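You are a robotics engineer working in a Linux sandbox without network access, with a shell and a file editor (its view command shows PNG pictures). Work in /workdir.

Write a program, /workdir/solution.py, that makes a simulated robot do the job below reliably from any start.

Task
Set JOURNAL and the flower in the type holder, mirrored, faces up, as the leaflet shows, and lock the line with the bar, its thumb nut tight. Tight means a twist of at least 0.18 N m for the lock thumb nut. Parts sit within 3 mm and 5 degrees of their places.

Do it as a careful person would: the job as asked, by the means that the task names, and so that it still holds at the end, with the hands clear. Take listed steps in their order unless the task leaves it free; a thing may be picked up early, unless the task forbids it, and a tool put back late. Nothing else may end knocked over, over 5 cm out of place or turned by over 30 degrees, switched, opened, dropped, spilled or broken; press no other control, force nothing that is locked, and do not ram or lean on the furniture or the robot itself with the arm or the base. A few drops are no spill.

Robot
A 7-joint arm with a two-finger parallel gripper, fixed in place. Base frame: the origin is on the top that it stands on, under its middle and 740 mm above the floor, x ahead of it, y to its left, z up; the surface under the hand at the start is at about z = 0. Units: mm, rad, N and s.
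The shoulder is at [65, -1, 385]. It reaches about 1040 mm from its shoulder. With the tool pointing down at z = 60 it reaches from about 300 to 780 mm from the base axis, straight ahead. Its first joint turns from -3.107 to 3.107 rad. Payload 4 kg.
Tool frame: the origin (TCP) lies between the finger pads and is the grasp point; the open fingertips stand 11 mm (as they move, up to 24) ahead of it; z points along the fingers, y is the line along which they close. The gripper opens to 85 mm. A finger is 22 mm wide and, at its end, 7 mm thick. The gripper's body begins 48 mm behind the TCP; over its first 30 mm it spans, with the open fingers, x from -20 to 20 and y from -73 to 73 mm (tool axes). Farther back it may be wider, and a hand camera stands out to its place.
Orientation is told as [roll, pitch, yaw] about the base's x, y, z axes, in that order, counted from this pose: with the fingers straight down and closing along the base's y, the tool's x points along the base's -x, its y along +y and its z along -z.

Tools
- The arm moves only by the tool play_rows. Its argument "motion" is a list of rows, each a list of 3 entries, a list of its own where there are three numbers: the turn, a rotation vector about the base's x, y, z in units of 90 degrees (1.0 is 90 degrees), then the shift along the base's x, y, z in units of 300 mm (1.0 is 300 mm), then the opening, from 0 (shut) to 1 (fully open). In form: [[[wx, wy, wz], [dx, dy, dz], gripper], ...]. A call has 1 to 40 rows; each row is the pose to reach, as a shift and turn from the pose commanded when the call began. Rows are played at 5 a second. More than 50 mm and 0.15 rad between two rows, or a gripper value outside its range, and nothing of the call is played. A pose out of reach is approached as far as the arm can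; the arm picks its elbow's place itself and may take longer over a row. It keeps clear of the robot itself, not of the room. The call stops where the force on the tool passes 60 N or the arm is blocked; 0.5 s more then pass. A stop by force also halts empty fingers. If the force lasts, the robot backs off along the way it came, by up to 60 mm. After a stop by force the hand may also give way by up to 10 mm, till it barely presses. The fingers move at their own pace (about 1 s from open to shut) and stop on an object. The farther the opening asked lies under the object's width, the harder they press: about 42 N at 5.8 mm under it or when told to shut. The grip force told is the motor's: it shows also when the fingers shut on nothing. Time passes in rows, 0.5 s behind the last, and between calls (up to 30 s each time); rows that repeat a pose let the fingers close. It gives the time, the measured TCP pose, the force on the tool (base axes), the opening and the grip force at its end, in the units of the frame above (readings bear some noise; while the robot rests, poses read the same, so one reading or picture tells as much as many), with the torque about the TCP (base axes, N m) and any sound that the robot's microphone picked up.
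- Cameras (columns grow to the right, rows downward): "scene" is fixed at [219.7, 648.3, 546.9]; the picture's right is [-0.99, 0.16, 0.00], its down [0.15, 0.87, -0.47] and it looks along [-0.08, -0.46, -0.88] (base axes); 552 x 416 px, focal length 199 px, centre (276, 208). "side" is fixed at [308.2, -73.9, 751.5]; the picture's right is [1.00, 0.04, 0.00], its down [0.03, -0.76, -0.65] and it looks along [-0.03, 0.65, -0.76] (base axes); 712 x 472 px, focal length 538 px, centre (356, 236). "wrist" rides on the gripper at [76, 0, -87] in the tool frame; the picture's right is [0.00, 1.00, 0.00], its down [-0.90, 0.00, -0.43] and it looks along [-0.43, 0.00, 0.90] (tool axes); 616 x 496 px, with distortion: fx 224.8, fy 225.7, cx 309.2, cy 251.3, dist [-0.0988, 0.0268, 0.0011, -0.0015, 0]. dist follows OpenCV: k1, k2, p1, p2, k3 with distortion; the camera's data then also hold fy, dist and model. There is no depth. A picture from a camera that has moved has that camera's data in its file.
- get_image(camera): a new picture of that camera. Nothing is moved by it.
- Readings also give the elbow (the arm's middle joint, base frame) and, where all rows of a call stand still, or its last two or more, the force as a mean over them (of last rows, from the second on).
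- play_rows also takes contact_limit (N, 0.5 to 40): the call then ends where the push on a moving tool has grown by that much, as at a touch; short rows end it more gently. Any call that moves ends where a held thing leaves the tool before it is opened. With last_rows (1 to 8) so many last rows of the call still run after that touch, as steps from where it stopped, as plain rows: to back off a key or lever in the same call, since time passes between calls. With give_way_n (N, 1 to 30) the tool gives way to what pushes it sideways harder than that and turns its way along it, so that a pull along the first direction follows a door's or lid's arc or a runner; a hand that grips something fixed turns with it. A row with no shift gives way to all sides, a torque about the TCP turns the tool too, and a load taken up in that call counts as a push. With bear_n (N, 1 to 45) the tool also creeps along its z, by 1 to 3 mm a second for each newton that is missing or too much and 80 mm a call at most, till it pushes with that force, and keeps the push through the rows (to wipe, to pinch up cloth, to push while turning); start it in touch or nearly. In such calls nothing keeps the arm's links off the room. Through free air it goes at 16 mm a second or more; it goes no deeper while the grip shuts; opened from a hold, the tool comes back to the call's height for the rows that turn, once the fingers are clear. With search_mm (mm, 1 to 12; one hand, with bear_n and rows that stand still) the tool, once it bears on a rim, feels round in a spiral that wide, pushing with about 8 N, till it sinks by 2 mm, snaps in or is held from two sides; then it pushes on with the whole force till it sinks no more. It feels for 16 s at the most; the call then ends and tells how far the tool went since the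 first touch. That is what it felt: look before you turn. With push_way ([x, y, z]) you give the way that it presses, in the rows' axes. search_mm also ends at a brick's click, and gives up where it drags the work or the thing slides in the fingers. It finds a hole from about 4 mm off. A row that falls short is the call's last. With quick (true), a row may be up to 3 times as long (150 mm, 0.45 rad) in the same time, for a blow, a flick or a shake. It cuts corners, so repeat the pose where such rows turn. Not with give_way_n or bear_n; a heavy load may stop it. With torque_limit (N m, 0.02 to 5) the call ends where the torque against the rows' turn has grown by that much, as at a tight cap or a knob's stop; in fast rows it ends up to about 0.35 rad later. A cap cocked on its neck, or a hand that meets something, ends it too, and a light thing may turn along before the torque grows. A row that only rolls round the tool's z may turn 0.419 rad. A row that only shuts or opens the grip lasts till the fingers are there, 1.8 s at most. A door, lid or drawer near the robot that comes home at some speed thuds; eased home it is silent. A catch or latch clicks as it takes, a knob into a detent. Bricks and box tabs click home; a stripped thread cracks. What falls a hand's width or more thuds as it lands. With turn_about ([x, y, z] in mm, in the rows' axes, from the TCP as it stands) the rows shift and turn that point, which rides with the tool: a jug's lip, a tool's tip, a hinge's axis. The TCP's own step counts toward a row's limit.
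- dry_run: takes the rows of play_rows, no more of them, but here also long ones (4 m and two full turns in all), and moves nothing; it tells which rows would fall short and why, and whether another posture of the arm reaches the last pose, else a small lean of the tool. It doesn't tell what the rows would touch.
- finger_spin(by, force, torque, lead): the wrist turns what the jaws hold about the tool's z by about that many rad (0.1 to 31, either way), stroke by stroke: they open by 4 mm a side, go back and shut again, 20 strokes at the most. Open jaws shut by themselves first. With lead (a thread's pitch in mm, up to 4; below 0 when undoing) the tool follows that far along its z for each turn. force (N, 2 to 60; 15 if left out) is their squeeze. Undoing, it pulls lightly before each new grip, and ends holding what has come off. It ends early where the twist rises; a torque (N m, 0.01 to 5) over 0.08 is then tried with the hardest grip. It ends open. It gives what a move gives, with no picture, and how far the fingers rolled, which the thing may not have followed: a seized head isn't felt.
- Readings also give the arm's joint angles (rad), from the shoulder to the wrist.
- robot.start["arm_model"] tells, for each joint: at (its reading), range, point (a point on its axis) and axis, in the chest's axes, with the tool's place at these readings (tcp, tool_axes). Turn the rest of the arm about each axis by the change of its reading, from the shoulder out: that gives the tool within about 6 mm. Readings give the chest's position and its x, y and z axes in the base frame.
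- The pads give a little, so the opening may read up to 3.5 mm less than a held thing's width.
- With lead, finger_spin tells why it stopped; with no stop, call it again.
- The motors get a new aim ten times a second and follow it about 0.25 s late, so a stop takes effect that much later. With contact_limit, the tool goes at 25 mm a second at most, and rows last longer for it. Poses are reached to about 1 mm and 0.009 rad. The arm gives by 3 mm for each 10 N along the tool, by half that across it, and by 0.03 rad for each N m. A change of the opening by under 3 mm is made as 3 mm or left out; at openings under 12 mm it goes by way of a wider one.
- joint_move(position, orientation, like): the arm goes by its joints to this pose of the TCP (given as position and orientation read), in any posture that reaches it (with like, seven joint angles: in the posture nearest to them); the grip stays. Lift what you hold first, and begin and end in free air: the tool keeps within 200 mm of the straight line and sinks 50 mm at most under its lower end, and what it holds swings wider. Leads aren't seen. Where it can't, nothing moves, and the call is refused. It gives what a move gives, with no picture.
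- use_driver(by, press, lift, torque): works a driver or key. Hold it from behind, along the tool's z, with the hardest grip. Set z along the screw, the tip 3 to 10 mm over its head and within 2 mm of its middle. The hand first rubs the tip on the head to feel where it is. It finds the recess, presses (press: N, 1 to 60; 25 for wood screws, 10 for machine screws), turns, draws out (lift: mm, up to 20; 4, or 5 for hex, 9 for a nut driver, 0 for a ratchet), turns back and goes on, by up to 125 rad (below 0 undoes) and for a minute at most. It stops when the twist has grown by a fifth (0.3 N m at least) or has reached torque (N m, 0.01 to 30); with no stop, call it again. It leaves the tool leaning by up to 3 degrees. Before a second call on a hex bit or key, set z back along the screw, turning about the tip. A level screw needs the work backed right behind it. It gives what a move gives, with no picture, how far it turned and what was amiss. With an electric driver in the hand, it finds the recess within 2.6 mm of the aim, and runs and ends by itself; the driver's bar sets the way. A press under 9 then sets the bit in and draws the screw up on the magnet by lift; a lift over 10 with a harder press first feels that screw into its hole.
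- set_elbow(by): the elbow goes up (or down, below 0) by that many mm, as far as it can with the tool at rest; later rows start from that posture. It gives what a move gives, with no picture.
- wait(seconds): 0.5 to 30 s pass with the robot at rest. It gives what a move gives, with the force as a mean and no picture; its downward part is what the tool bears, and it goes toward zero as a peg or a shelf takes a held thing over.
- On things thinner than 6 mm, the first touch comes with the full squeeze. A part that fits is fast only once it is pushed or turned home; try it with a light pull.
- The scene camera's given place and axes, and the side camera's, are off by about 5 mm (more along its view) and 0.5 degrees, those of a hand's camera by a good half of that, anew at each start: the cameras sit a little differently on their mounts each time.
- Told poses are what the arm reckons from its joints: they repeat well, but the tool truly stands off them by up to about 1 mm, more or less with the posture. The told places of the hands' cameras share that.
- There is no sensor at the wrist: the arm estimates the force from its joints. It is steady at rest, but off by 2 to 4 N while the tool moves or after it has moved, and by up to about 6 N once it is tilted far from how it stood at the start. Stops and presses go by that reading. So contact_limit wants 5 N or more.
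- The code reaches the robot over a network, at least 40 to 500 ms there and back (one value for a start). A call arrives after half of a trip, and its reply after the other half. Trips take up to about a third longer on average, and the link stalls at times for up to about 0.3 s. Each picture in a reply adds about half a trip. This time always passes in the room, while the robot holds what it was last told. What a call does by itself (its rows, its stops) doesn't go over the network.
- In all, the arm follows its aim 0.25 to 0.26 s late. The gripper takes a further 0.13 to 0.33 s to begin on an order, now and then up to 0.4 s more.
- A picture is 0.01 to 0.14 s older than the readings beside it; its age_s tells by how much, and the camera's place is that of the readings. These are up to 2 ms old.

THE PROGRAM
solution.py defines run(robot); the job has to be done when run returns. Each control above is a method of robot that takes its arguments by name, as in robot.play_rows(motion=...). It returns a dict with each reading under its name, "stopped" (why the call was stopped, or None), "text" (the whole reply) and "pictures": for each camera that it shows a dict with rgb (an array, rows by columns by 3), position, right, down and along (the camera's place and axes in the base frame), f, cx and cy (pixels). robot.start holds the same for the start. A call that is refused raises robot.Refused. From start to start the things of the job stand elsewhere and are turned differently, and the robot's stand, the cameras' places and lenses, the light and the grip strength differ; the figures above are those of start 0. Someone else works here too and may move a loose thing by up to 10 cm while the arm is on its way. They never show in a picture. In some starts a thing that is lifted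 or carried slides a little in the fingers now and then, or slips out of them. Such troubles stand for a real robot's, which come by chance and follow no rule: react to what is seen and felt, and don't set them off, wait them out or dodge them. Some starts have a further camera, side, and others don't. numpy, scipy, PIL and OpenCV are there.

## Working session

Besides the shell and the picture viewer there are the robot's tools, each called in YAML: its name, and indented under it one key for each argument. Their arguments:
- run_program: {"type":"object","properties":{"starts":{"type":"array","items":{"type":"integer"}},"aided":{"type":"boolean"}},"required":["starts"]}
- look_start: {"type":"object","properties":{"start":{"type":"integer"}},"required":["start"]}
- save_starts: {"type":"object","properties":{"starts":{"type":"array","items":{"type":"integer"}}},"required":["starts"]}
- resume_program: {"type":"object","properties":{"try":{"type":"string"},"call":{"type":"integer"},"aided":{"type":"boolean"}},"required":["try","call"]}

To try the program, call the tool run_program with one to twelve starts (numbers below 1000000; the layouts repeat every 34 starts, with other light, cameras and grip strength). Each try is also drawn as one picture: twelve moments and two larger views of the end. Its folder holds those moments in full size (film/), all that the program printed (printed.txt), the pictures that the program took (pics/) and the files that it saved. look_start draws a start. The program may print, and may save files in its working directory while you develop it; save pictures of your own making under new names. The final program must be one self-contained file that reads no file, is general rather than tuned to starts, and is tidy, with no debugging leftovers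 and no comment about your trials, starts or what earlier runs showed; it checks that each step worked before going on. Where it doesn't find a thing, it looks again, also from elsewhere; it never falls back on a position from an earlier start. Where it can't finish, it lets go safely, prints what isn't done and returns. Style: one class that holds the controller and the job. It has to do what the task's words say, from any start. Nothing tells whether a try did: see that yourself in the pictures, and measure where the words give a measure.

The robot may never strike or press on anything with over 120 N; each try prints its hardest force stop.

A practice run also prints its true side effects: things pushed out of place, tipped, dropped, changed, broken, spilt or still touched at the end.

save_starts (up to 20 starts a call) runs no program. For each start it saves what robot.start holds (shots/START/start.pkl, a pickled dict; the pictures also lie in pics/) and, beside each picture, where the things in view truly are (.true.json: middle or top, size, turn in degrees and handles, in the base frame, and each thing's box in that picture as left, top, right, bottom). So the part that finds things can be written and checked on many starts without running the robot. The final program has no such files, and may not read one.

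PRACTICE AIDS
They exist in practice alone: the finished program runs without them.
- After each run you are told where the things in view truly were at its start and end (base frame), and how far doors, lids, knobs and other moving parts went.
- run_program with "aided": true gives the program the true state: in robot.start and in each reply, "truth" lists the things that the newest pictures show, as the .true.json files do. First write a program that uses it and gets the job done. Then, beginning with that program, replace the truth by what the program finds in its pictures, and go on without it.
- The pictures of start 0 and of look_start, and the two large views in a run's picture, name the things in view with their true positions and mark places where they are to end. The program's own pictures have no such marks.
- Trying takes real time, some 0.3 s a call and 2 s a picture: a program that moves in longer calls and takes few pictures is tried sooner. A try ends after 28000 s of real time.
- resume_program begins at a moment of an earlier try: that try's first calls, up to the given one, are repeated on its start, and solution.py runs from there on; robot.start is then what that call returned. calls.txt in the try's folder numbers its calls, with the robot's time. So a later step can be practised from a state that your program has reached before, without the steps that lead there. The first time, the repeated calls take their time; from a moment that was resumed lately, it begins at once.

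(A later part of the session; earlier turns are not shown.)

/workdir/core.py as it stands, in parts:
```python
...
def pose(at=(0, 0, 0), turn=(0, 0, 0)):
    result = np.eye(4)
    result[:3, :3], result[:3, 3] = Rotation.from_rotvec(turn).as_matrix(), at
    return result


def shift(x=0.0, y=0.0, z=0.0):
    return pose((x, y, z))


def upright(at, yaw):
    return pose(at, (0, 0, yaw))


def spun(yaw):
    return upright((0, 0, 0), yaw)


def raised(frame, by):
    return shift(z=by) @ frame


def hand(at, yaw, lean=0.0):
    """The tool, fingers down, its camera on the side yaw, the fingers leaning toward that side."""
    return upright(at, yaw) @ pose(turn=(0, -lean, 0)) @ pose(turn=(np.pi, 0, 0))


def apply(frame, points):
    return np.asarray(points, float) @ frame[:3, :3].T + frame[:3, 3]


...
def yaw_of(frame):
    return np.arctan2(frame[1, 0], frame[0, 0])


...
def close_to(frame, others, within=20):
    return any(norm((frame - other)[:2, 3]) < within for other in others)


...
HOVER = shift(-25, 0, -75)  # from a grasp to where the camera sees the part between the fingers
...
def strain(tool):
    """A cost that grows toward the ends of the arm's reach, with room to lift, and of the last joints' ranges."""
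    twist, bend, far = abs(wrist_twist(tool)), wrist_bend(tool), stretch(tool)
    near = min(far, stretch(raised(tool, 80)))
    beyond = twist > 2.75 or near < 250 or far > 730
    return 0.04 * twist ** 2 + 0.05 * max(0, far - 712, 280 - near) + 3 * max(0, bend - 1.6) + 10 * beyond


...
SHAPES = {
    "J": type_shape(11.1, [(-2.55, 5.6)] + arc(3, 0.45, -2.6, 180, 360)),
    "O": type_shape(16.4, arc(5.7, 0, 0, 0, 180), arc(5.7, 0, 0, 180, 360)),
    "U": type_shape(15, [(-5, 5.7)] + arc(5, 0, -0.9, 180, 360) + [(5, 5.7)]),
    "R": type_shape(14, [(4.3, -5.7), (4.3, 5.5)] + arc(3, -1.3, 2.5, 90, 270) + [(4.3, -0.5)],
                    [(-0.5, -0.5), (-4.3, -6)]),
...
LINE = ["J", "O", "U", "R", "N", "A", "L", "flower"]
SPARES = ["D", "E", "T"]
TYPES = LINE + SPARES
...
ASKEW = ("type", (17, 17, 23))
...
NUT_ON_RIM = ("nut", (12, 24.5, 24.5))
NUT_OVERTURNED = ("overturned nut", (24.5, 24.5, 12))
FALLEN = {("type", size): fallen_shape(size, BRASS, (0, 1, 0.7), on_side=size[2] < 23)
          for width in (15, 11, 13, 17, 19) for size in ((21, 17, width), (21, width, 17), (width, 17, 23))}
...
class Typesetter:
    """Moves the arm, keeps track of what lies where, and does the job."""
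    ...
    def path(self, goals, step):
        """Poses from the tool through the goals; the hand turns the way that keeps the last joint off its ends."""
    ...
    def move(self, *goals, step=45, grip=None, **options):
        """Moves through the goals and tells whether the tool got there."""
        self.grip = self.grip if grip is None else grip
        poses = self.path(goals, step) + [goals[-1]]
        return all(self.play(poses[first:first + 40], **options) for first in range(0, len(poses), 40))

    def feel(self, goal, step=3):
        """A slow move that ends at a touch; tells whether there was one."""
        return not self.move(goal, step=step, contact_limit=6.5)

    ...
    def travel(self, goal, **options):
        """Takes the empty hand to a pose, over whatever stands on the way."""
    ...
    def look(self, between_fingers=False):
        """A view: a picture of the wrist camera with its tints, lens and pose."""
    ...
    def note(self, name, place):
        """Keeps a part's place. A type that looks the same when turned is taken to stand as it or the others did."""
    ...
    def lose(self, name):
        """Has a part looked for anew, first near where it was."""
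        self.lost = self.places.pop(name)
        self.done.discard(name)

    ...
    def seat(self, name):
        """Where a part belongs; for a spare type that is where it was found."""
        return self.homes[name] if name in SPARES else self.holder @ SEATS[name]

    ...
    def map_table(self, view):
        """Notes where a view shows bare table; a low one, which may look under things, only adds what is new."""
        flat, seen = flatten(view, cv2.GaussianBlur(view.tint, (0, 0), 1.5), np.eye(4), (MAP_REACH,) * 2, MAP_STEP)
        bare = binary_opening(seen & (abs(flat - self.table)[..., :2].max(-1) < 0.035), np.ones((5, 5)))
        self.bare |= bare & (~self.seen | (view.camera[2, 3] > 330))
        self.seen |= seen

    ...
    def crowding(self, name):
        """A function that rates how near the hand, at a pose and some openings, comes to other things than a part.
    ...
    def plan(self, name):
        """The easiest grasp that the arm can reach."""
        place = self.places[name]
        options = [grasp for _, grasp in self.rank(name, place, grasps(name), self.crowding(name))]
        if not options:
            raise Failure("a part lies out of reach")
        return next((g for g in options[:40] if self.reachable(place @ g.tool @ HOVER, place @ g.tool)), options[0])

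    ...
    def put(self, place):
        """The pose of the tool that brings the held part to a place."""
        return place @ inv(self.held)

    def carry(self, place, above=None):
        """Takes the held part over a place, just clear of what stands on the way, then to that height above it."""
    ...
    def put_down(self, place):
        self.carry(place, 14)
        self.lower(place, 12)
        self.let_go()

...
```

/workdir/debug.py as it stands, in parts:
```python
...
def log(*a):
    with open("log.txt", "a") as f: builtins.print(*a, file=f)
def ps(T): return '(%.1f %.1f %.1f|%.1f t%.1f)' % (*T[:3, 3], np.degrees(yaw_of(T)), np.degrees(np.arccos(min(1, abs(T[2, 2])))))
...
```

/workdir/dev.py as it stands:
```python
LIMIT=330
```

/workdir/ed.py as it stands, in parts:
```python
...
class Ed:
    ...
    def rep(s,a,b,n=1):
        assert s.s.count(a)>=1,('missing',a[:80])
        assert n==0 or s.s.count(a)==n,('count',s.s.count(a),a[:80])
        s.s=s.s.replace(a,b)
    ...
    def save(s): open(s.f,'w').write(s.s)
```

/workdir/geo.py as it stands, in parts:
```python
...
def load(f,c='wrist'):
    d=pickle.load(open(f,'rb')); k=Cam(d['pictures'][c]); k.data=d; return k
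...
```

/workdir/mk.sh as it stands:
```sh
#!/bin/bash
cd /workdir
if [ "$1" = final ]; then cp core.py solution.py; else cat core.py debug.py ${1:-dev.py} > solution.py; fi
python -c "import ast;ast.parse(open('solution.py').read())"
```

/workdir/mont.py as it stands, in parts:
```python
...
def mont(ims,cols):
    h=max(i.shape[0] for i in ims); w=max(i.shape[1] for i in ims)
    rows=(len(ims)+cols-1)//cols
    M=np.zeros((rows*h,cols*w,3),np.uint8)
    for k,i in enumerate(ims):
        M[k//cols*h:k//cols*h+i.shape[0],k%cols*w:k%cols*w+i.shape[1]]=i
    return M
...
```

```bash
cd /workdir && python - <<'E'
import pickle,glob,numpy as np
np.set_printoptions(precision=4,suppress=True)
fs=sorted(glob.glob('runs/045_start171/v*.pkl'))
d=pickle.load(open(fs[-1],'rb'))
print(repr(d['holder']),repr(d['mount_error']),repr(d['mount']),d['table'],repr(d['case']))
for k,v in d['places'].items(): print(k, v[:3,3])
E
head -40 runs/045_start171/log.txt | cut -c1-220
```

```text
array([[  1.    ,   0.0046,   0.    , 444.545 ],
       [ -0.0046,   1.    ,   0.    , 205.8131],
       [  0.    ,   0.    ,   1.    ,  -0.0251],
       [  0.    ,   0.    ,   0.    ,   1.    ]]) array([[ 1.    , -0.0015,  0.0042,  2.6607],
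       [ 0.0015,  1.    ,  0.0014,  0.1821],
       [-0.0042, -0.0014,  1.    , -2.7192],
       [ 0.    ,  0.    ,  0.    ,  1.    ]]) array([[ -0.0012,  -0.9026,  -0.4306,  76.0165],
       [  1.    ,  -0.0009,  -0.0009,   0.1514],
       [  0.0004,  -0.4306,   0.9026, -87.0226],
       [  0.    ,   0.    ,   0.    ,   1.    ]]) [0.0933 0.1641 0.7733] array([[ -0.86  ,  -0.5103,   0.    , 717.6513],
       [  0.5103,  -0.86  ,   0.    , 195.8114],
       [  0.    ,   0.    ,   1.    ,   0.    ],
       [  0.    ,   0.    ,   0.    ,   1.    ]])
bar [384.2456 206.0875  39.9749]
nut [291.0092 285.2475   0.    ]
J [531.2876 205.3375  39.9749]
A [455.8589 206.3031  39.9749]
D [723.4703 247.612    5.    ]
E [762.2076 224.9801   5.    ]
T [633.3582 189.4786   5.    ]
U [501.9168 205.5487  39.9749]
L [441.1734 205.9359  39.9749]
N [472.6624 205.6211  39.9749]
flower [424.8177 206.1     39.9749]
O [517.8061 205.3515  39.9749]
R [487.6561 205.8186  39.9749]
1 2s  travel<locate_holder [527.3, -101.5, 314.7] e[ 0.3 -0.2  0.1] F [0.9, -1.9, -0.1] o 85.3 0.0 j 0.6 -0.3 1.2 j7 -1.6 el [273.  36. 746.] 
2 6s  travel<locate_holder [392.4, -72.7, 320.2] e[ 0.1 -0.6  0.2] F [1.2, -0.5, 0.5] o 85.3 0.0 j 0.3 -0.0 0.8 j7 0.0 el [ 81.  -4. 805.] 
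3 pic 1 locate_holder
4 9s  travel<measure_holder [398.4, 210.6, 299.7] e[ 0.1  0.6 -0.3] F [0.4, -2.9, -0.1] o 85.3 0.1 j 0.0 -0.0 1.0 j7 -0.6 el [179.  68. 783.] 
5 pic 2 measure_holder<locate_holder
6 11s  travel<measure_holder [389.6, 203.5, 189.7] e[-0.5  0.  -0.3] F [-0.3, 0.3, 2.0] o 85.3 0.1 j 0.0 -0.0 0.6 j7 -0.5 el [234. 105. 753.] 
7 pic 3 measure_holder<locate_holder
8 14s  travel<measure_holder [440.0, 127.6, 140.4] e[ 0.2 -0.1  0.4] F [0.7, -0.6, 0.6] o 85.3 0.1 j -0.4 0.4 0.6 j7 0.8 el [320.  12. 716.] 
9 pic 4 measure_holder<locate_holder
10 15s  travel<measure_holder [439.5, 127.3, 110.0] e[-0.3 -0.4  0. ] F [2.4, 0.1, -0.4] o 85.3 0.0 j -0.3 0.5 0.5 j7 0.7 el [339.  23. 699.] 
11 pic 5 measure_holder<locate_holder
12 21s  travel<measure_holder [439.3, 279.2, 110.1] e[-0.5 -0.1  0.1] F [-1.2, -1.0, 1.0] o 85.3 0.1 j 0.5 -0.6 0.7 j7 -1.6 el [247. 250. 667.] 
13 pic 6 measure_holder<locate_holder
FIT (444.5 205.8 -0.0|-0.3 t0.0) mount [ 2.66  0.18 -2.72] [-1.37  4.18  1.5 ] agree 0.91
===== J
14 26s  travel<look_for_case [544.7, 204.7, 290.3] e[ 0.2 -0.7  0.3] F [-0.5, -1.4, 0.0] o 85.3 0.0 j 0.3 -0.0 0.7 j7 -0.4 el [207. 115. 762.] 
15 pic 7 look_for_case<lookouts
   LOOK_FOR_CASE (273.1 -8.8 0.0|149.6 t0.0) [0.84]
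17 29s  travel<search [684.6, 186.0, 179.8] e[ 0.5  0.2 -0.2] F [0.1, -0.7, -0.6] o 85.3 0.1 j 0.1 -0.1 1.2 j7 0.1 el [402. 110. 604.] 
18 pic 8 search
   SUSPECTS
   SEARCH J (357.0 -2.6 5.0|-30.5 t0.0) missing [] None
   PLAN J (-0.5 0.0 38.4|0.0 t17.2) fits
20 45s  travel [761.5, 225.4, 107.7] e[-0.  0.  0.] F [0.5, -1.1, -0.8] o 33.1 0.1 j 0.4 -0.2 1.0 j7 -0.9 el [402. 202. 524.] 
21 pic 9 sight
   SIGHT J True [0.92, 0.96] (357.3 -2.1 5.0|-30.4 t0.0) TRUE (357.5 -2.2 5.0|-29.7 t0.0) tilt 0
22 48s  feel<pick [791.1, 208.7, 81.0] e[-0.1  0.4 -0.6] F [0.3, -0.1, 0.1] o 33.1 0.1 j 0.4 -0.2 1.0 j7 -0.9 el [426. 184. 482.] 
23 50s  feel<pick [801.1, 201.7, 43.1] e[-0.3 -0.6 -0.3] F [-1.4, -0.8, 1.2] o 33.1 0.1 j 0.4 -0.2 1.0 j7 -0.9 el [437. 176. 448.] 
24 52s  set_grip<pick [801.1, 202.5, 42.7] e[-0.3  0.2 -0.7] F [-0.8, -0.2, -0.4] o 16.8 20.5 j 0.4 -0.2 1.0 j7 -0.9 el [437. 177. 447.] 
25 55s  carry<carry_beside [510.2, 143.3, 76.6] e[-0.7 -0.2  0.2] F [-1.9, -0.3, -1.5] o 16.8 21.5 j 0.2 -0.1 -0.0 j7 -0.3 el [332. 139. 675.] 
26 57s  carry<set_type [510.6, 205.7, 98.4] e[-0.5  0.2  0. ] F [0.3, -0.3, 0.6] o 16.8 20.8 j 0.2 -0.1 0.1 j7 -0.4 el [295. 183. 682.] 
27 58s  set_type [511.8, 206.1, 95.1] e[ 0.7  0.6 -0.3] F [2.2, -0.5, 1.1] o 16.8 20.6 j 0.2 -0.1 0.1 j7 -0.4 el [298. 183. 680.] 
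28 60s  feel<lower [511.5, 206.2, 77.7] e[0.4 0.7 2.3] F [-1.4, 0.6, 2.7] o 16.8 20.9 j 0.2 -0.1 0.1 j7 -0.4 el [309. 189. 667.] ["stopped in row 8: the force on the tool changed by as much as was asked; the commanded po
29 61s  lower<set_type [511.3, 205.4, 78.0] e[ 0.2 -0.1  0.1] F [0.4, 0.4, 0.0] o 16.8 20.4 j 0.2 -0.1 0.1 j7 -0.4 el [309. 188. 667.] 
   LOWER -0.7
30 pic 10 gauge<set_type
   GAUGE J [0.81] (66.0 0.0 39.9|0.1 t0.2) held [-11.9    0.    36.24] TRUE (67.5 0.5 40.0|0.3 t0.0) tilt 0 dev [-1.43 -0.46 -0.14]
31 64s  feel<set_type [531.8, 205.7, 78.5] e[-0.5  0.3 -0. ] F [-1.4, 0.1, -2.0] o 16.8 21.2 j 0.2 -0.1 0.1 j7 -0.4 el [318. 182. 663.] 
32 65s  set_grip<let_go [532.0, 205.4, 78.6] e[-0.3 -0.   0.1] F [-0.2, -1.7, 0.1] o 27.3 0.0 j 0.2 -0.1 0.1 j7 -0.4 el [317. 184. 663.] 
33 66s  let_go<set_type [524.8, 205.4, 153.4] e[-0.1 -0.   1. ] F [2.0, -1.9, -1.4] o 27.3 0.2 j 0.3 -0.1 0.3 j7 -0.4 el [267. 163. 713.] 
```

```bash
cd /workdir && cat mont.py | head -30; python - <<'E'
from PIL import Image
import glob
ids=[222,225,228,231,234,237]
import os
fs=sorted(glob.glob('runs/044_start171/pics/*_wrist.png'),key=lambda f:int(os.path.basename(f).split('_')[0]))
print([os.path.basename(f)[:4] for f in fs][30:70])
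E
```

```text
import pickle,cv2,numpy as np,sys
def mont(ims,cols):
    h=max(i.shape[0] for i in ims); w=max(i.shape[1] for i in ims)
    rows=(len(ims)+cols-1)//cols
    M=np.zeros((rows*h,cols*w,3),np.uint8)
    for k,i in enumerate(ims):
        M[k//cols*h:k//cols*h+i.shape[0],k%cols*w:k%cols*w+i.shape[1]]=i
    return M
if __name__=='__main__':
  for cam in ['side','scene','wrist']:
    for g in range(4):
        ims=[]
        for s in range(g*9,min(34,g*9+9)):
            d=pickle.load(open(f'shots/{s}/start.pkl','rb'))
            im=d['pictures'][cam]['rgb'][...,::-1].copy()
            cv2.putText(im,str(s),(5,25),0,0.9,(0,255,255),2)
            ims.append(im)
        cv2.imwrite(f'v/m_{cam}{g}.jpg',mont(ims,3),[1,92])
['169_', '172_', '182_', '189_', '192_', '202_', '208_', '212_', '222_', '228_', '230_', '233_', '240_', '249_', '256_', '259_', '263_', '266_', '269_', '272_', '275_', '278_', '281_', '284_', '288_', '291_', '294_', '297_', '300_', '303_', '306_', '309_', '313_', '316_', '319_', '322_', '325_', '328_', '331_', '334_']
```

```bash
cd /workdir && cat > dev_res.py <<'E'
LIMIT = 110
def lh(self):
    self.grip = 0
    self.holder = upright((444.545, 205.81, 0), -0.0046)
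    self.mount_error = pose((2.66, 0.18, -2.72), (-0.00137, 0.00418, 0.0015))
    self.work_yaw = -0.0046
    self.table = np.array([0.0933, 0.1641, 0.7733])
    here = self.tool
    self.move(raised(self.tool, 100))
    self.move(hand(self.holder[:3, 3], 0) @ shift(-50, 0, -300))
    self.map_table(self.look())
    self.move(raised(here, 60))
    for n in LINE + ['bar']:
        self.places[n] = self.seat(n); self.done.add(n)
    self.lost = self.holder @ shift(-72, 60)
Typesetter.locate_holder = lh
E
./mk.sh dev_res.py
```

```text
(no output)
```

resume_program:
  try: "044_start171"
  call: 219
  aided: true

```text
start 171: the program ran to its end; ended at 420 s after 110 calls; force stops 0; side effects: none; picture: runs/047_start171/film.png
truly, at the start (base frame, mm): letter j type middle [802.0, 202.0, 17.0], turned -30.0 degrees; letter o type middle [738.0, 184.0, 17.0], turned -30.0 degrees; letter u type middle [674.0, 166.0, 17.0], turned -30.0 degrees; letter r type middle [778.0, 161.0, 17.0], turned -30.0 degrees; letter n type middle [699.0, 207.0, 17.0], turned -30.0 degrees; letter a type middle [683.0, 272.0, 17.0], turned -30.0 degrees; letter l type middle [659.0, 231.0, 17.0], turned -30.0 degrees; flower type middle [714.0, 143.0, 17.0], turned -30.0 degrees; lock bar middle [263.0, 191.0, 5.0], turned 122.0 degrees; lock thumb nut middle [291.0, 286.0, 6.0], turned -11.0 degrees; letter t type middle [635.0, 189.0, 17.0], turned -30.0 degrees
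truly, at the end (base frame, mm): letter j type middle [532.0, 206.0, 52.0], turned 0.0 degrees; letter o type middle [518.0, 206.0, 52.0], turned 0.0 degrees; letter u type middle [502.0, 206.0, 52.0], turned 0.0 degrees; letter r type middle [488.0, 206.0, 52.0], turned 0.0 degrees; letter n type middle [473.0, 206.0, 52.0], turned 0.0 degrees; letter a type middle [456.0, 206.0, 52.0], turned 0.0 degrees; letter l type middle [440.0, 206.0, 52.0], turned 0.0 degrees; flower type middle [425.0, 206.0, 52.0], turned 0.0 degrees; lock bar middle [385.0, 206.0, 45.0], turned 0.0 degrees; lock thumb nut middle [370.0, 260.0, 6.0], turned 149.0 degrees; leaflet middle [459.0, 457.0, 133.0], turned -7.0 degrees; letter t type middle [635.0, 189.0, 17.0], turned -30.0 degrees; foil proof board middle [90.0, 436.0, 2.0], turned 6.0 degrees; letter d type middle [723.0, 249.0, 17.0], turned -30.0 degrees; type case middle [718.0, 196.0, 6.0], turned -30.0 degrees
CRASH "solution.py", line 666, in play
    self.reading = self.robot.play_rows(motion=self.rows(poses), **options)
                   ~~~~~~~~~~~~~~~~~~~~^^^^^^^^^^^^^^^^^^^^^^^^^^^^^^^^^^^^
  File "solution.py", line 1435, in g
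    assert s.n < LIMIT, 'limit'
           ^^^^^^^^^^^
AssertionError: limit
```

```bash
cd /workdir && head -70 runs/047_start171/log.txt | cut -c1-260
```

```text
1 329s  lh [322.5, 279.6, 162.5] e[-0.2 -0.1  0.3] F [-0.7, -0.9, 2.3] o 0.0 14.1 j -0.2 0.2 0.6 j7 0.1 el [245. 132. 739.] 
2 332s  lh [394.7, 205.1, 299.7] e[ 0.2 -0.7 -0.3] F [-0.3, -3.3, 0.6] o 0.0 14.2 j 0.0 -0.0 1.0 j7 -0.5 el [173.  66. 785.] 
3 pic 1 lh
4 334s  lh [322.2, 279.9, 121.9] e[-0.5  0.2 -0.3] F [-0.3, -0.9, 1.9] o 0.0 14.2 j -0.2 0.3 0.4 j7 0.1 el [268. 156. 715.] 
===== nut
6 336s  travel<search [346.6, 243.6, 180.0] e[0.4 0.1 0. ] F [0.4, -0.7, 2.6] o 0.0 14.2 j -0.1 0.1 0.6 j7 -0.1 el [233. 112. 752.] 
7 pic 2 search
   SUSPECTS (-75.0 54.0 0.0|0.3 t0.0) 0.74 (-377.2 192.8 0.0|0.3 t0.0) 0.61
9 338s  travel<inspect [311.8, 210.8, 105.5] e[ 0.2 -0.5  0.5] F [1.7, -2.0, 0.9] o 0.0 14.2 j -0.1 0.2 0.2 j7 -0.2 el [267. 148. 720.] 
10 pic 3 inspect<search
12 340s  travel<end_views [234.4, 199.6, 94.6] e[-0.4 -0.5 -0.4] F [1.0, -1.0, 0.5] o 0.0 14.0 j -0.0 0.5 0.0 j7 0.2 el [236. 187. 718.] 
13 pic 4 end_views<inspect
   INSPECT True [0.76, 0.76, 0.62, 0.61] None None
   SEARCH nut (-75.4 53.4 0.0|-179.1 t0.0) missing ['D', 'E', 'T'] None
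   PLAN nut (0.0 0.0 26.6|-90.0 t0.0) fits
15 343s  travel [370.1, 235.1, 101.4] e[ 0.4  0.5 -0.2] F [0.0, -2.4, 0.0] o 40.0 0.1 j -0.3 0.5 0.4 j7 0.4 el [321. 112. 696.] 
16 pic 5 sight
   SIGHT nut False [0.71] (-75.4 53.4 0.0|-179.1 t0.0) TRUE (-74.8 53.8 0.0|149.3 t0.0) tilt 180 top 12.0
18 346s  travel<search [342.2, 237.4, 179.4] e[-0.4  0.3 -0.6] F [1.3, -1.8, 1.4] o 40.0 0.1 j -0.2 0.2 0.6 j7 -0.2 el [235. 104. 753.] 
19 pic 6 search
   SUSPECTS (-75.4 54.9 0.0|0.3 t0.0) 0.75 (-382.2 192.0 0.0|0.3 t0.0) 0.62
21 348s  travel<inspect [311.1, 212.0, 105.6] e[-0.2 -0.1  0.6] F [1.7, 0.1, -0.6] o 40.0 0.1 j -0.1 0.2 0.2 j7 -0.2 el [269. 146. 720.] 
22 pic 7 inspect<search
24 350s  travel<end_views [504.9, 200.1, 94.8] e[ 0.5  0.  -0.2] F [0.1, -2.3, -0.6] o 40.0 0.1 j -0.4 0.5 0.7 j7 0.7 el [384.  45. 650.] 
25 pic 8 end_views<inspect
27 352s  travel<end_views [234.2, 199.6, 95.1] e[-0.2 -0.5  0.1] F [1.6, -0.5, -0.9] o 40.0 0.1 j -0.0 0.6 0.0 j7 0.1 el [236. 186. 719.] 
28 pic 9 end_views<inspect
   INSPECT True [0.76, 0.76, 0.65, 0.65] None None
   SEARCH nut (-75.3 53.9 0.0|-179.9 t0.0) missing ['D', 'E', 'T'] None
   PLAN nut (0.0 0.0 26.6|-90.0 t0.0) fits
30 356s  travel [370.0, 235.1, 101.5] e[ 0.6  0.1 -0.1] F [-0.8, -2.0, 1.2] o 40.0 0.0 j -0.3 0.6 0.4 j7 0.4 el [322. 110. 695.] 
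31 pic 10 sight
   SIGHT nut False [0.71] (-75.3 53.9 0.0|-179.9 t0.0) TRUE (-74.8 53.8 0.0|149.3 t0.0) tilt 180 top 12.0
33 358s  travel<search [342.4, 237.7, 180.3] e[-0.3  0.2  0.3] F [1.1, -0.9, 0.2] o 40.0 0.2 j -0.2 0.2 0.6 j7 -0.2 el [238. 101. 753.] 
34 pic 11 search
   SUSPECTS (-75.3 53.9 0.0|0.3 t0.0) 0.75 (-382.2 192.5 0.0|0.3 t0.0) 0.63
36 360s  travel<inspect [311.4, 211.1, 104.9] e[ 0.1 -0.  -0.1] F [0.2, -2.6, 2.1] o 40.0 0.1 j -0.1 0.3 0.2 j7 -0.3 el [271. 144. 719.] 
37 pic 12 inspect<search
39 362s  travel<end_views [504.5, 199.8, 95.2] e[ 0.1 -0.2  0.2] F [1.0, -0.5, 0.4] o 40.0 0.1 j -0.4 0.6 0.7 j7 0.7 el [386.  41. 648.] 
40 pic 13 end_views<inspect
42 365s  travel<end_views [234.7, 200.6, 95.0] e[0.3 0.6 0. ] F [1.4, -2.0, 1.1] o 40.0 0.0 j -0.0 0.6 0.0 j7 0.1 el [238. 185. 718.] 
43 pic 14 end_views<inspect
   INSPECT True [0.76, 0.76, 0.65, 0.65] None None
   SEARCH nut (-75.3 53.7 0.0|179.9 t0.0) missing ['D', 'E', 'T'] None
   PLAN nut (0.0 0.0 26.6|-90.0 t0.0) fits
45 368s  travel [369.4, 234.8, 101.4] e[ 0.1 -0.1 -0.2] F [-0.8, -2.4, 1.1] o 40.0 0.2 j -0.3 0.6 0.4 j7 0.4 el [325. 106. 694.] 
46 pic 15 sight
   SIGHT nut False [0.71] (-75.3 53.7 0.0|179.9 t0.0) TRUE (-74.8 53.8 0.0|149.3 t0.0) tilt 180 top 12.0
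48 370s  travel<search [342.5, 237.5, 179.7] e[-0.2  0.1 -0.3] F [-0.4, -2.1, 0.4] o 40.0 0.0 j -0.2 0.2 0.6 j7 -0.2 el [241.  97. 752.] 
49 pic 16 search
   SUSPECTS (-75.3 53.7 0.0|0.3 t0.0) 0.75 (-382.1 192.4 0.0|0.3 t0.0) 0.64
51 372s  travel<inspect [311.3, 210.6, 105.2] e[ 0.  -0.4  0.2] F [1.7, -0.4, 3.5] o 40.0 0.0 j -0.1 0.3 0.2 j7 -0.3 el [273. 141. 719.] 
52 pic 17 inspect<search
54 375s  travel<end_views [504.5, 199.5, 95.2] e[ 0.  -0.4  0.2] F [-1.0, -1.6, 0.9] o 40.0 0.1 j -0.5 0.6 0.7 j7 0.7 el [386.  39. 648.] 
55 pic 18 end_views<inspect
57 377s  travel<end_views [234.0, 199.5, 95.4] e[-0.5 -0.4  0.4] F [0.5, -1.3, 1.4] o 40.0 0.0 j -0.0 0.7 0.0 j7 0.1 el [237. 184. 719.] 
58 pic 19 end_views<inspect
   INSPECT True [0.76, 0.76, 0.65, 0.65] None None
   SEARCH nut (-75.3 53.8 0.0|179.9 t0.0) missing ['D', 'E', 'T'] None
   PLAN nut (0.0 0.0 26.6|-90.0 t0.0) fits
60 380s  travel [369.8, 235.0, 101.0] e[ 0.5  0.1 -0.6] F [0.2, 0.2, 2.7] o 40.0 0.1 j -0.4 0.6 0.5 j7 0.3 el [331.  99. 691.] 
61 pic 20 sight
   SIGHT nut False [0.71] (-75.3 53.8 0.0|179.9 t0.0) TRUE (-74.8 53.8 0.0|149.3 t0.0) tilt 180 top 12.0
63 383s  travel<search [342.7, 237.9, 180.0] e[-0.   0.5  0. ] F [1.1, -3.6, 0.8] o 40.0 0.0 j -0.3 0.3 0.6 j7 -0.3 el [247.  91. 751.] 
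64 pic 21 search
   SUSPECTS (-75.3 53.8 0.0|0.3 t0.0) 0.76 (-382.1 192.4 0.0|0.3 t0.0) 0.64
66 385s  travel<inspect [310.7, 210.6, 105.0] e[-0.6 -0.5  0. ] F [0.7, -1.8, 0.3] o 40.0 0.0 j -0.1 0.4 0.3 j7 -0.3 el [278. 137. 718.] 
67 pic 22 inspect<search
69 387s  travel<end_views [504.7, 200.3, 94.6] e[ 0.2  0.4 -0.4] F [-0.9, -2.1, 0.0] o 40.0 0.0 j -0.5 0.6 0.7 j7 0.6 el [390.  32. 644.] 
70 pic 23 end_views<inspect
```

```bash
cd /workdir && python - <<'E'
import pickle,cv2,numpy as np
from mont import mont
ims=[]
for f in ['runs/047_start171/v005.pkl','runs/047_start171/v003.pkl']:
    d=pickle.load(open(f,'rb')); ims.append(d['rgb'][...,::-1])
import glob
for f in sorted(glob.glob('runs/045_start171/v*.pkl'))[::-1]:
    d=pickle.load(open(f,'rb'))
    if d['who']=='sight': ims.append(d['rgb'][...,::-1]); break
cv2.imwrite('v/a.png',mont([cv2.resize(i[130:420,170:450],None,fx=1.8,fy=1.8,interpolation=cv2.INTER_CUBIC) for i in ims],3))
E
```

```text
(no output)
```

View /workdir/v/a.png

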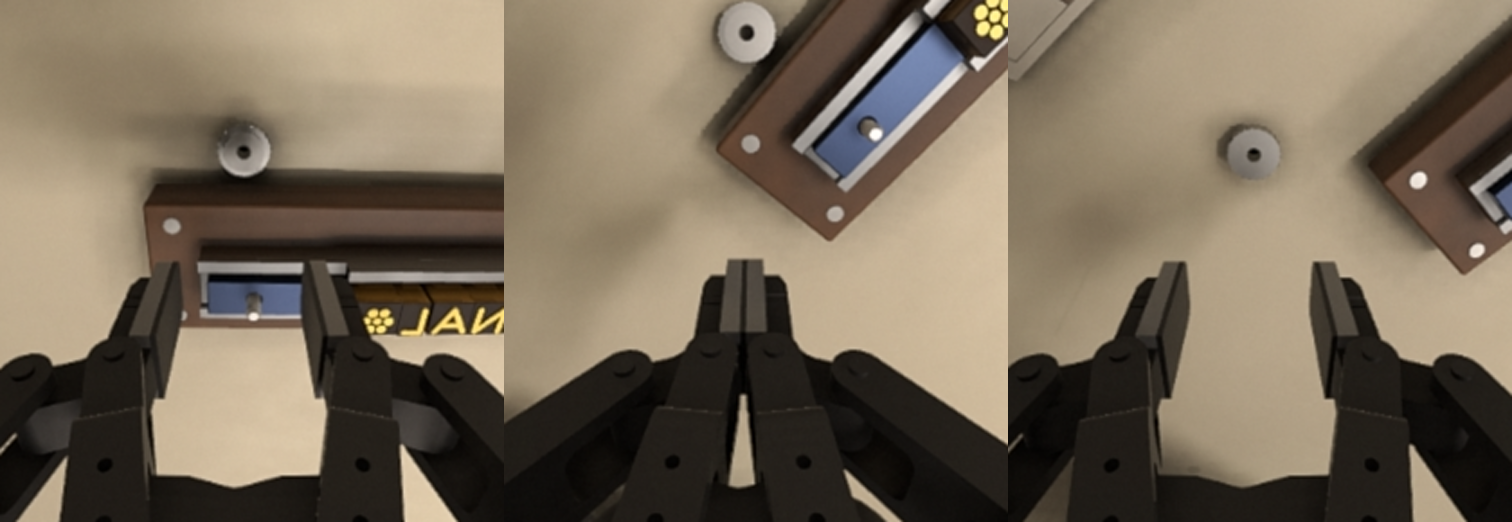

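```bash
cd /workdir && cat dev_drops.py; cat dev_overturn.py; cat dev_nut.py; cat ed.py; cat summ.py
```

```text
# ======== fake drops
LIMIT = 1100
_go = Typesetter.go
def fgo(self, *goals, **o):
    if not hasattr(self, 'rng'): self.rng = np.random.default_rng(int(abs(self.robot.start['position'][0]) * 10) + SEED); self.dropped = Counter()
    r = self.rng
    if self.held is not None and self.part in DROPS and self.dropped[self.part] < TIMES:
        poses = self.path(goals, 4)
        ok = [k for k, p in enumerate(poses) if abs((inv(self.holder) @ p @ self.held)[1, 3]) < NEAR]
        if ok and r.random() < CHANCE and (NEAR > 100 or self.in_channel(goals[-1] @ self.held)):
            self.dropped[self.part] += 1
            k = int(r.choice(ok))
            self.move(*poses[k % 6:k + 1:6])
            c = (self.tool @ self.held)[:3, 3] + [0, 0, 10]
            turn = (self.tool @ self.held)[:3, :3] @ (r.normal(size=3) * [TILT, TILT, 0.1])
            self.move(shift(*c) @ pose((0, 0, 4), turn) @ shift(*-c) @ self.tool)
            log('FAKE drop', self.part, ps(inv(self.holder) @ self.tool @ self.held))
            self.move(self.tool, grip=0.45); self.move(self.tool @ shift(z=-15))
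            raise Slip
    return _go(self, *goals, **o)
Typesetter.go = fgo
_todo = Typesetter.todo
Typesetter.todo = lambda self: [n for n in _todo(self) if n in SPARES or n in ONLY]
# test: treat the nut as overturned at first, so that it is turned over twice
_t = Typesetter.todo
Typesetter.todo = lambda self: [n for n in _t(self) if n in ('bar', 'nut')]
_s = Typesetter.step
def st(self, name):
    if name == 'nut' and not hasattr(self, 'once'):
        self.once = True; self.travel(self.places['nut'] @ self.plan('nut').tool @ HOVER, grip=0.5); self.sight('nut')
        self.places[NUT_OVERTURNED] = self.places.pop('nut'); return
    _s(self, name)
Typesetter.step = st
_t = Typesetter.todo
Typesetter.todo = lambda self: [n for n in _t(self) if n in ('bar', 'nut')]
import sys
class Ed:
    def __init__(s,f='core.py'): s.f=f; s.s=open(f).read()
    def rep(s,a,b,n=1):
        assert s.s.count(a)>=1,('missing',a[:80])
        assert n==0 or s.s.count(a)==n,('count',s.s.count(a),a[:80])
        s.s=s.s.replace(a,b)
    def cut(s,a,b,new):
        i=s.s.index(a); j=s.s.index(b,i+1); s.s=s.s[:i]+new+s.s[j:]
    def save(s): open(s.f,'w').write(s.s)
import sys,glob,re
for d in sorted(glob.glob(f'/workdir/runs/{sys.argv[1]}*'),key=lambda d:int(d.split('start')[1].split('_')[0])):
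    try: L=open(d+'/log.txt').read()
    except Exception: continue
    out=[]
    for blk in L.split('===== ')[1:]:
        n=blk.split('\n')[0]; s=n[:3]+':'
        for l in blk.split('\n'):
            if 'set_grip<pick' in l: s+='p' if float(re.search(r' o ([-\d.]+)',l)[1])>5 and 'o 3' not in l else 'x'
            if 'SEARCH' in l: s+='S'
            if 'INSPECT' in l: s+='i'
            if 'FREE_SPOT' in l: s+='g'
            if 'left the tool' in l or 'FAKE' in l: s+='!'
            if 'SIGHT' in l and 'False' in l: s+='?'
            if 'blocked' in l and ' dry ' not in l: s+='B'
            if 'out of reach' in l and ' dry ' not in l: s+='R'
            if 'feel<pick' in l and 'stopped' in l: s+='c'
            if 'finger_spin' in l: s+='T' if 'rose to' in l else 't'
            m=re.search(r'GAUGE.* dev \[ *([-\d.]+) +([-\d.]+) +([-\d.]+)',l)
            if m and max(abs(float(m[1])),abs(float(m[3])))>1.6: s+='(%s,%s)'%(m[1],m[3])
            m=re.search(r'LOWER ([-\d.]+)',l)
            if m and (abs(float(m[1]))>1.8 or n=='nut'): s+='[%s]'%m[1]
        k=len(re.findall(' dry ',blk)); out.append(s+('d%d'%k if k else ''))
    print(d.split('/')[-1],' '.join(out),'|',L.strip().split('\n')[-1][:60], 'CRASH' if 'Traceback' in L else '')
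```

```bash
cd /workdir && python - <<'E'
from ed import Ed
e=Ed()
e.rep('''        if found.score < 0.72:
            return False
        self.note(name, found.pose)
        return True
''','''        if found.score < 0.72 - 0.06 * min(self.doubts(near), 2) * (name not in TYPES):
            return False
        self.note(name, found.pose)
        return True
''')
e.rep('''    def sight(self, name):
        """Measures a part that should lie just below the hand; tells whether it does."""
''','''    def doubts(self, place):
        """How often a close look at a place has not shown the part that was expected there."""
        return sum(close_to(place, [other], 15) for other in self.doubted)

    def sight(self, name):
        """Measures a part that should lie just below the hand; tells whether it does.

        The bar and the nut match less well close beside other things, so less is asked where they are found again.
        """
''')
e.rep('''                self.places[ASKEW] = expected
            self.doubted.append(expected)
''','''                self.places[ASKEW] = expected
            elif self.doubts(expected) >= 2:
                self.dismissed.append(expected)
            self.doubted.append(expected)
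''')
e.rep('''clear = found.name == name and found.score > 0.8 and not close_to(found.spot, self.doubted)''','''clear = found.name == name and found.score > 0.8 and not self.doubts(found.spot)''')
e.save()
E
cat > dev_beside.py <<'E'
# ======== parts end up right against the holder
LIMIT = 700
_todo = Typesetter.todo
Typesetter.todo = lambda self: [n for n in _todo(self) if n in SPARES or n in ONLY]
_s = Typesetter.step
def rng_of(self):
    if not hasattr(self, 'rng'):
        self.rng = np.random.default_rng(int(abs(self.robot.start['position'][0]) * 10) + SEED); self.pushed = set(); self.flip = self.rng.random() < FLIP
    return self.rng
def st(self, name):
    rng_of(self)
    if name == 'nut' and self.flip:
        self.flip = False; self.travel(self.places['nut'] @ self.plan('nut').tool @ HOVER, grip=0.5); self.sight('nut')
        self.places[NUT_OVERTURNED] = self.places.pop('nut'); return
    _s(self, name)
Typesetter.step = st
_h = Typesetter.handle
def hd(self, name, grasp):
    r = rng_of(self)
    kind = name if name not in FALLEN else name[0]
    if name in FALLEN and not (name == NUT_ON_RIM and False) or name in self.pushed or name not in ONLY: return _h(self, name, grasp)
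    self.pushed.add(name)
    L, W, H = SHAPES[name].size
    for k in range(200):
        if r.random() < 0.8: s = r.choice([-1, 1]); out = spun(s * np.pi / 2); edge = shift(r.uniform(-100, 80), s * 34.6)
        else: s = r.choice([-1, 1]); out = spun((s < 0) * np.pi); edge = shift(s * 119.5, r.uniform(-15, 15))
        E = self.holder @ edge @ out; E[2, 3] = 0
        yaw = r.uniform(-np.pi, np.pi) if name != 'bar' else r.choice([-1, 1]) * np.pi / 2 + r.normal() * 0.3
        place = E @ shift(52) @ spun(yaw)
        cr = self.crowding(name)
        push = hand(apply(E, (90, 0, 27)), yaw_of(E) + np.pi / 2)
        if strain(push) > 0.3: push = hand(apply(E, (90, 0, 27)), yaw_of(E) - np.pi / 2)
        if strain(self.put(place)) < 0.4 and cr(self.put(place), self.span + 10) < 0.3 and strain(push) < 0.4 and cr(push, 0) < 0.1: break
    else: return _h(self, name, grasp)
    topple = name != 'nut' and r.random() < TOPPLE
    if topple:
        self.carry(place, 14)
        c = (self.tool @ self.held)[:3, 3] + [0, 0, 10]
        self.move(shift(*c) @ pose((0, 0, 4), (self.tool @ self.held)[:3, :3] @ ([0, r.choice([-.7, .7]), 0] if name != 'bar' else [r.choice([-.7, .7]), 0, 0])) @ shift(*-c) @ self.tool)
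        self.held = None; self.move(self.tool, grip=0.45); self.move(self.tool @ shift(z=-30)); self.places[name] = place
    else: self.put_down(place)
    self.travel(raised(push, 60), grip=0); self.move(push)
    gap = r.uniform(0, 5); goal = shift(*(-E[:3, 0] * (90 - 7 - min(L, W) - gap))) @ push
    self.feel(goal, 5); self.move(shift(*(E[:3, 0] * 15)) @ self.tool); self.move(raised(self.tool, 70))
    log('FAKE beside', name, ps(inv(self.holder) @ E), 'topple', topple)
    self.places[name] = E @ shift(r.uniform(10, 50), r.uniform(-30, 30)); self.lose(name)
Typesetter.handle = hd
E
(echo "ONLY=['J','bar','nut']; SEED=1; FLIP=0.4; TOPPLE=0.5"; cat dev_beside.py) > dev.py; ./mk.sh
```

```text
(no output)
```

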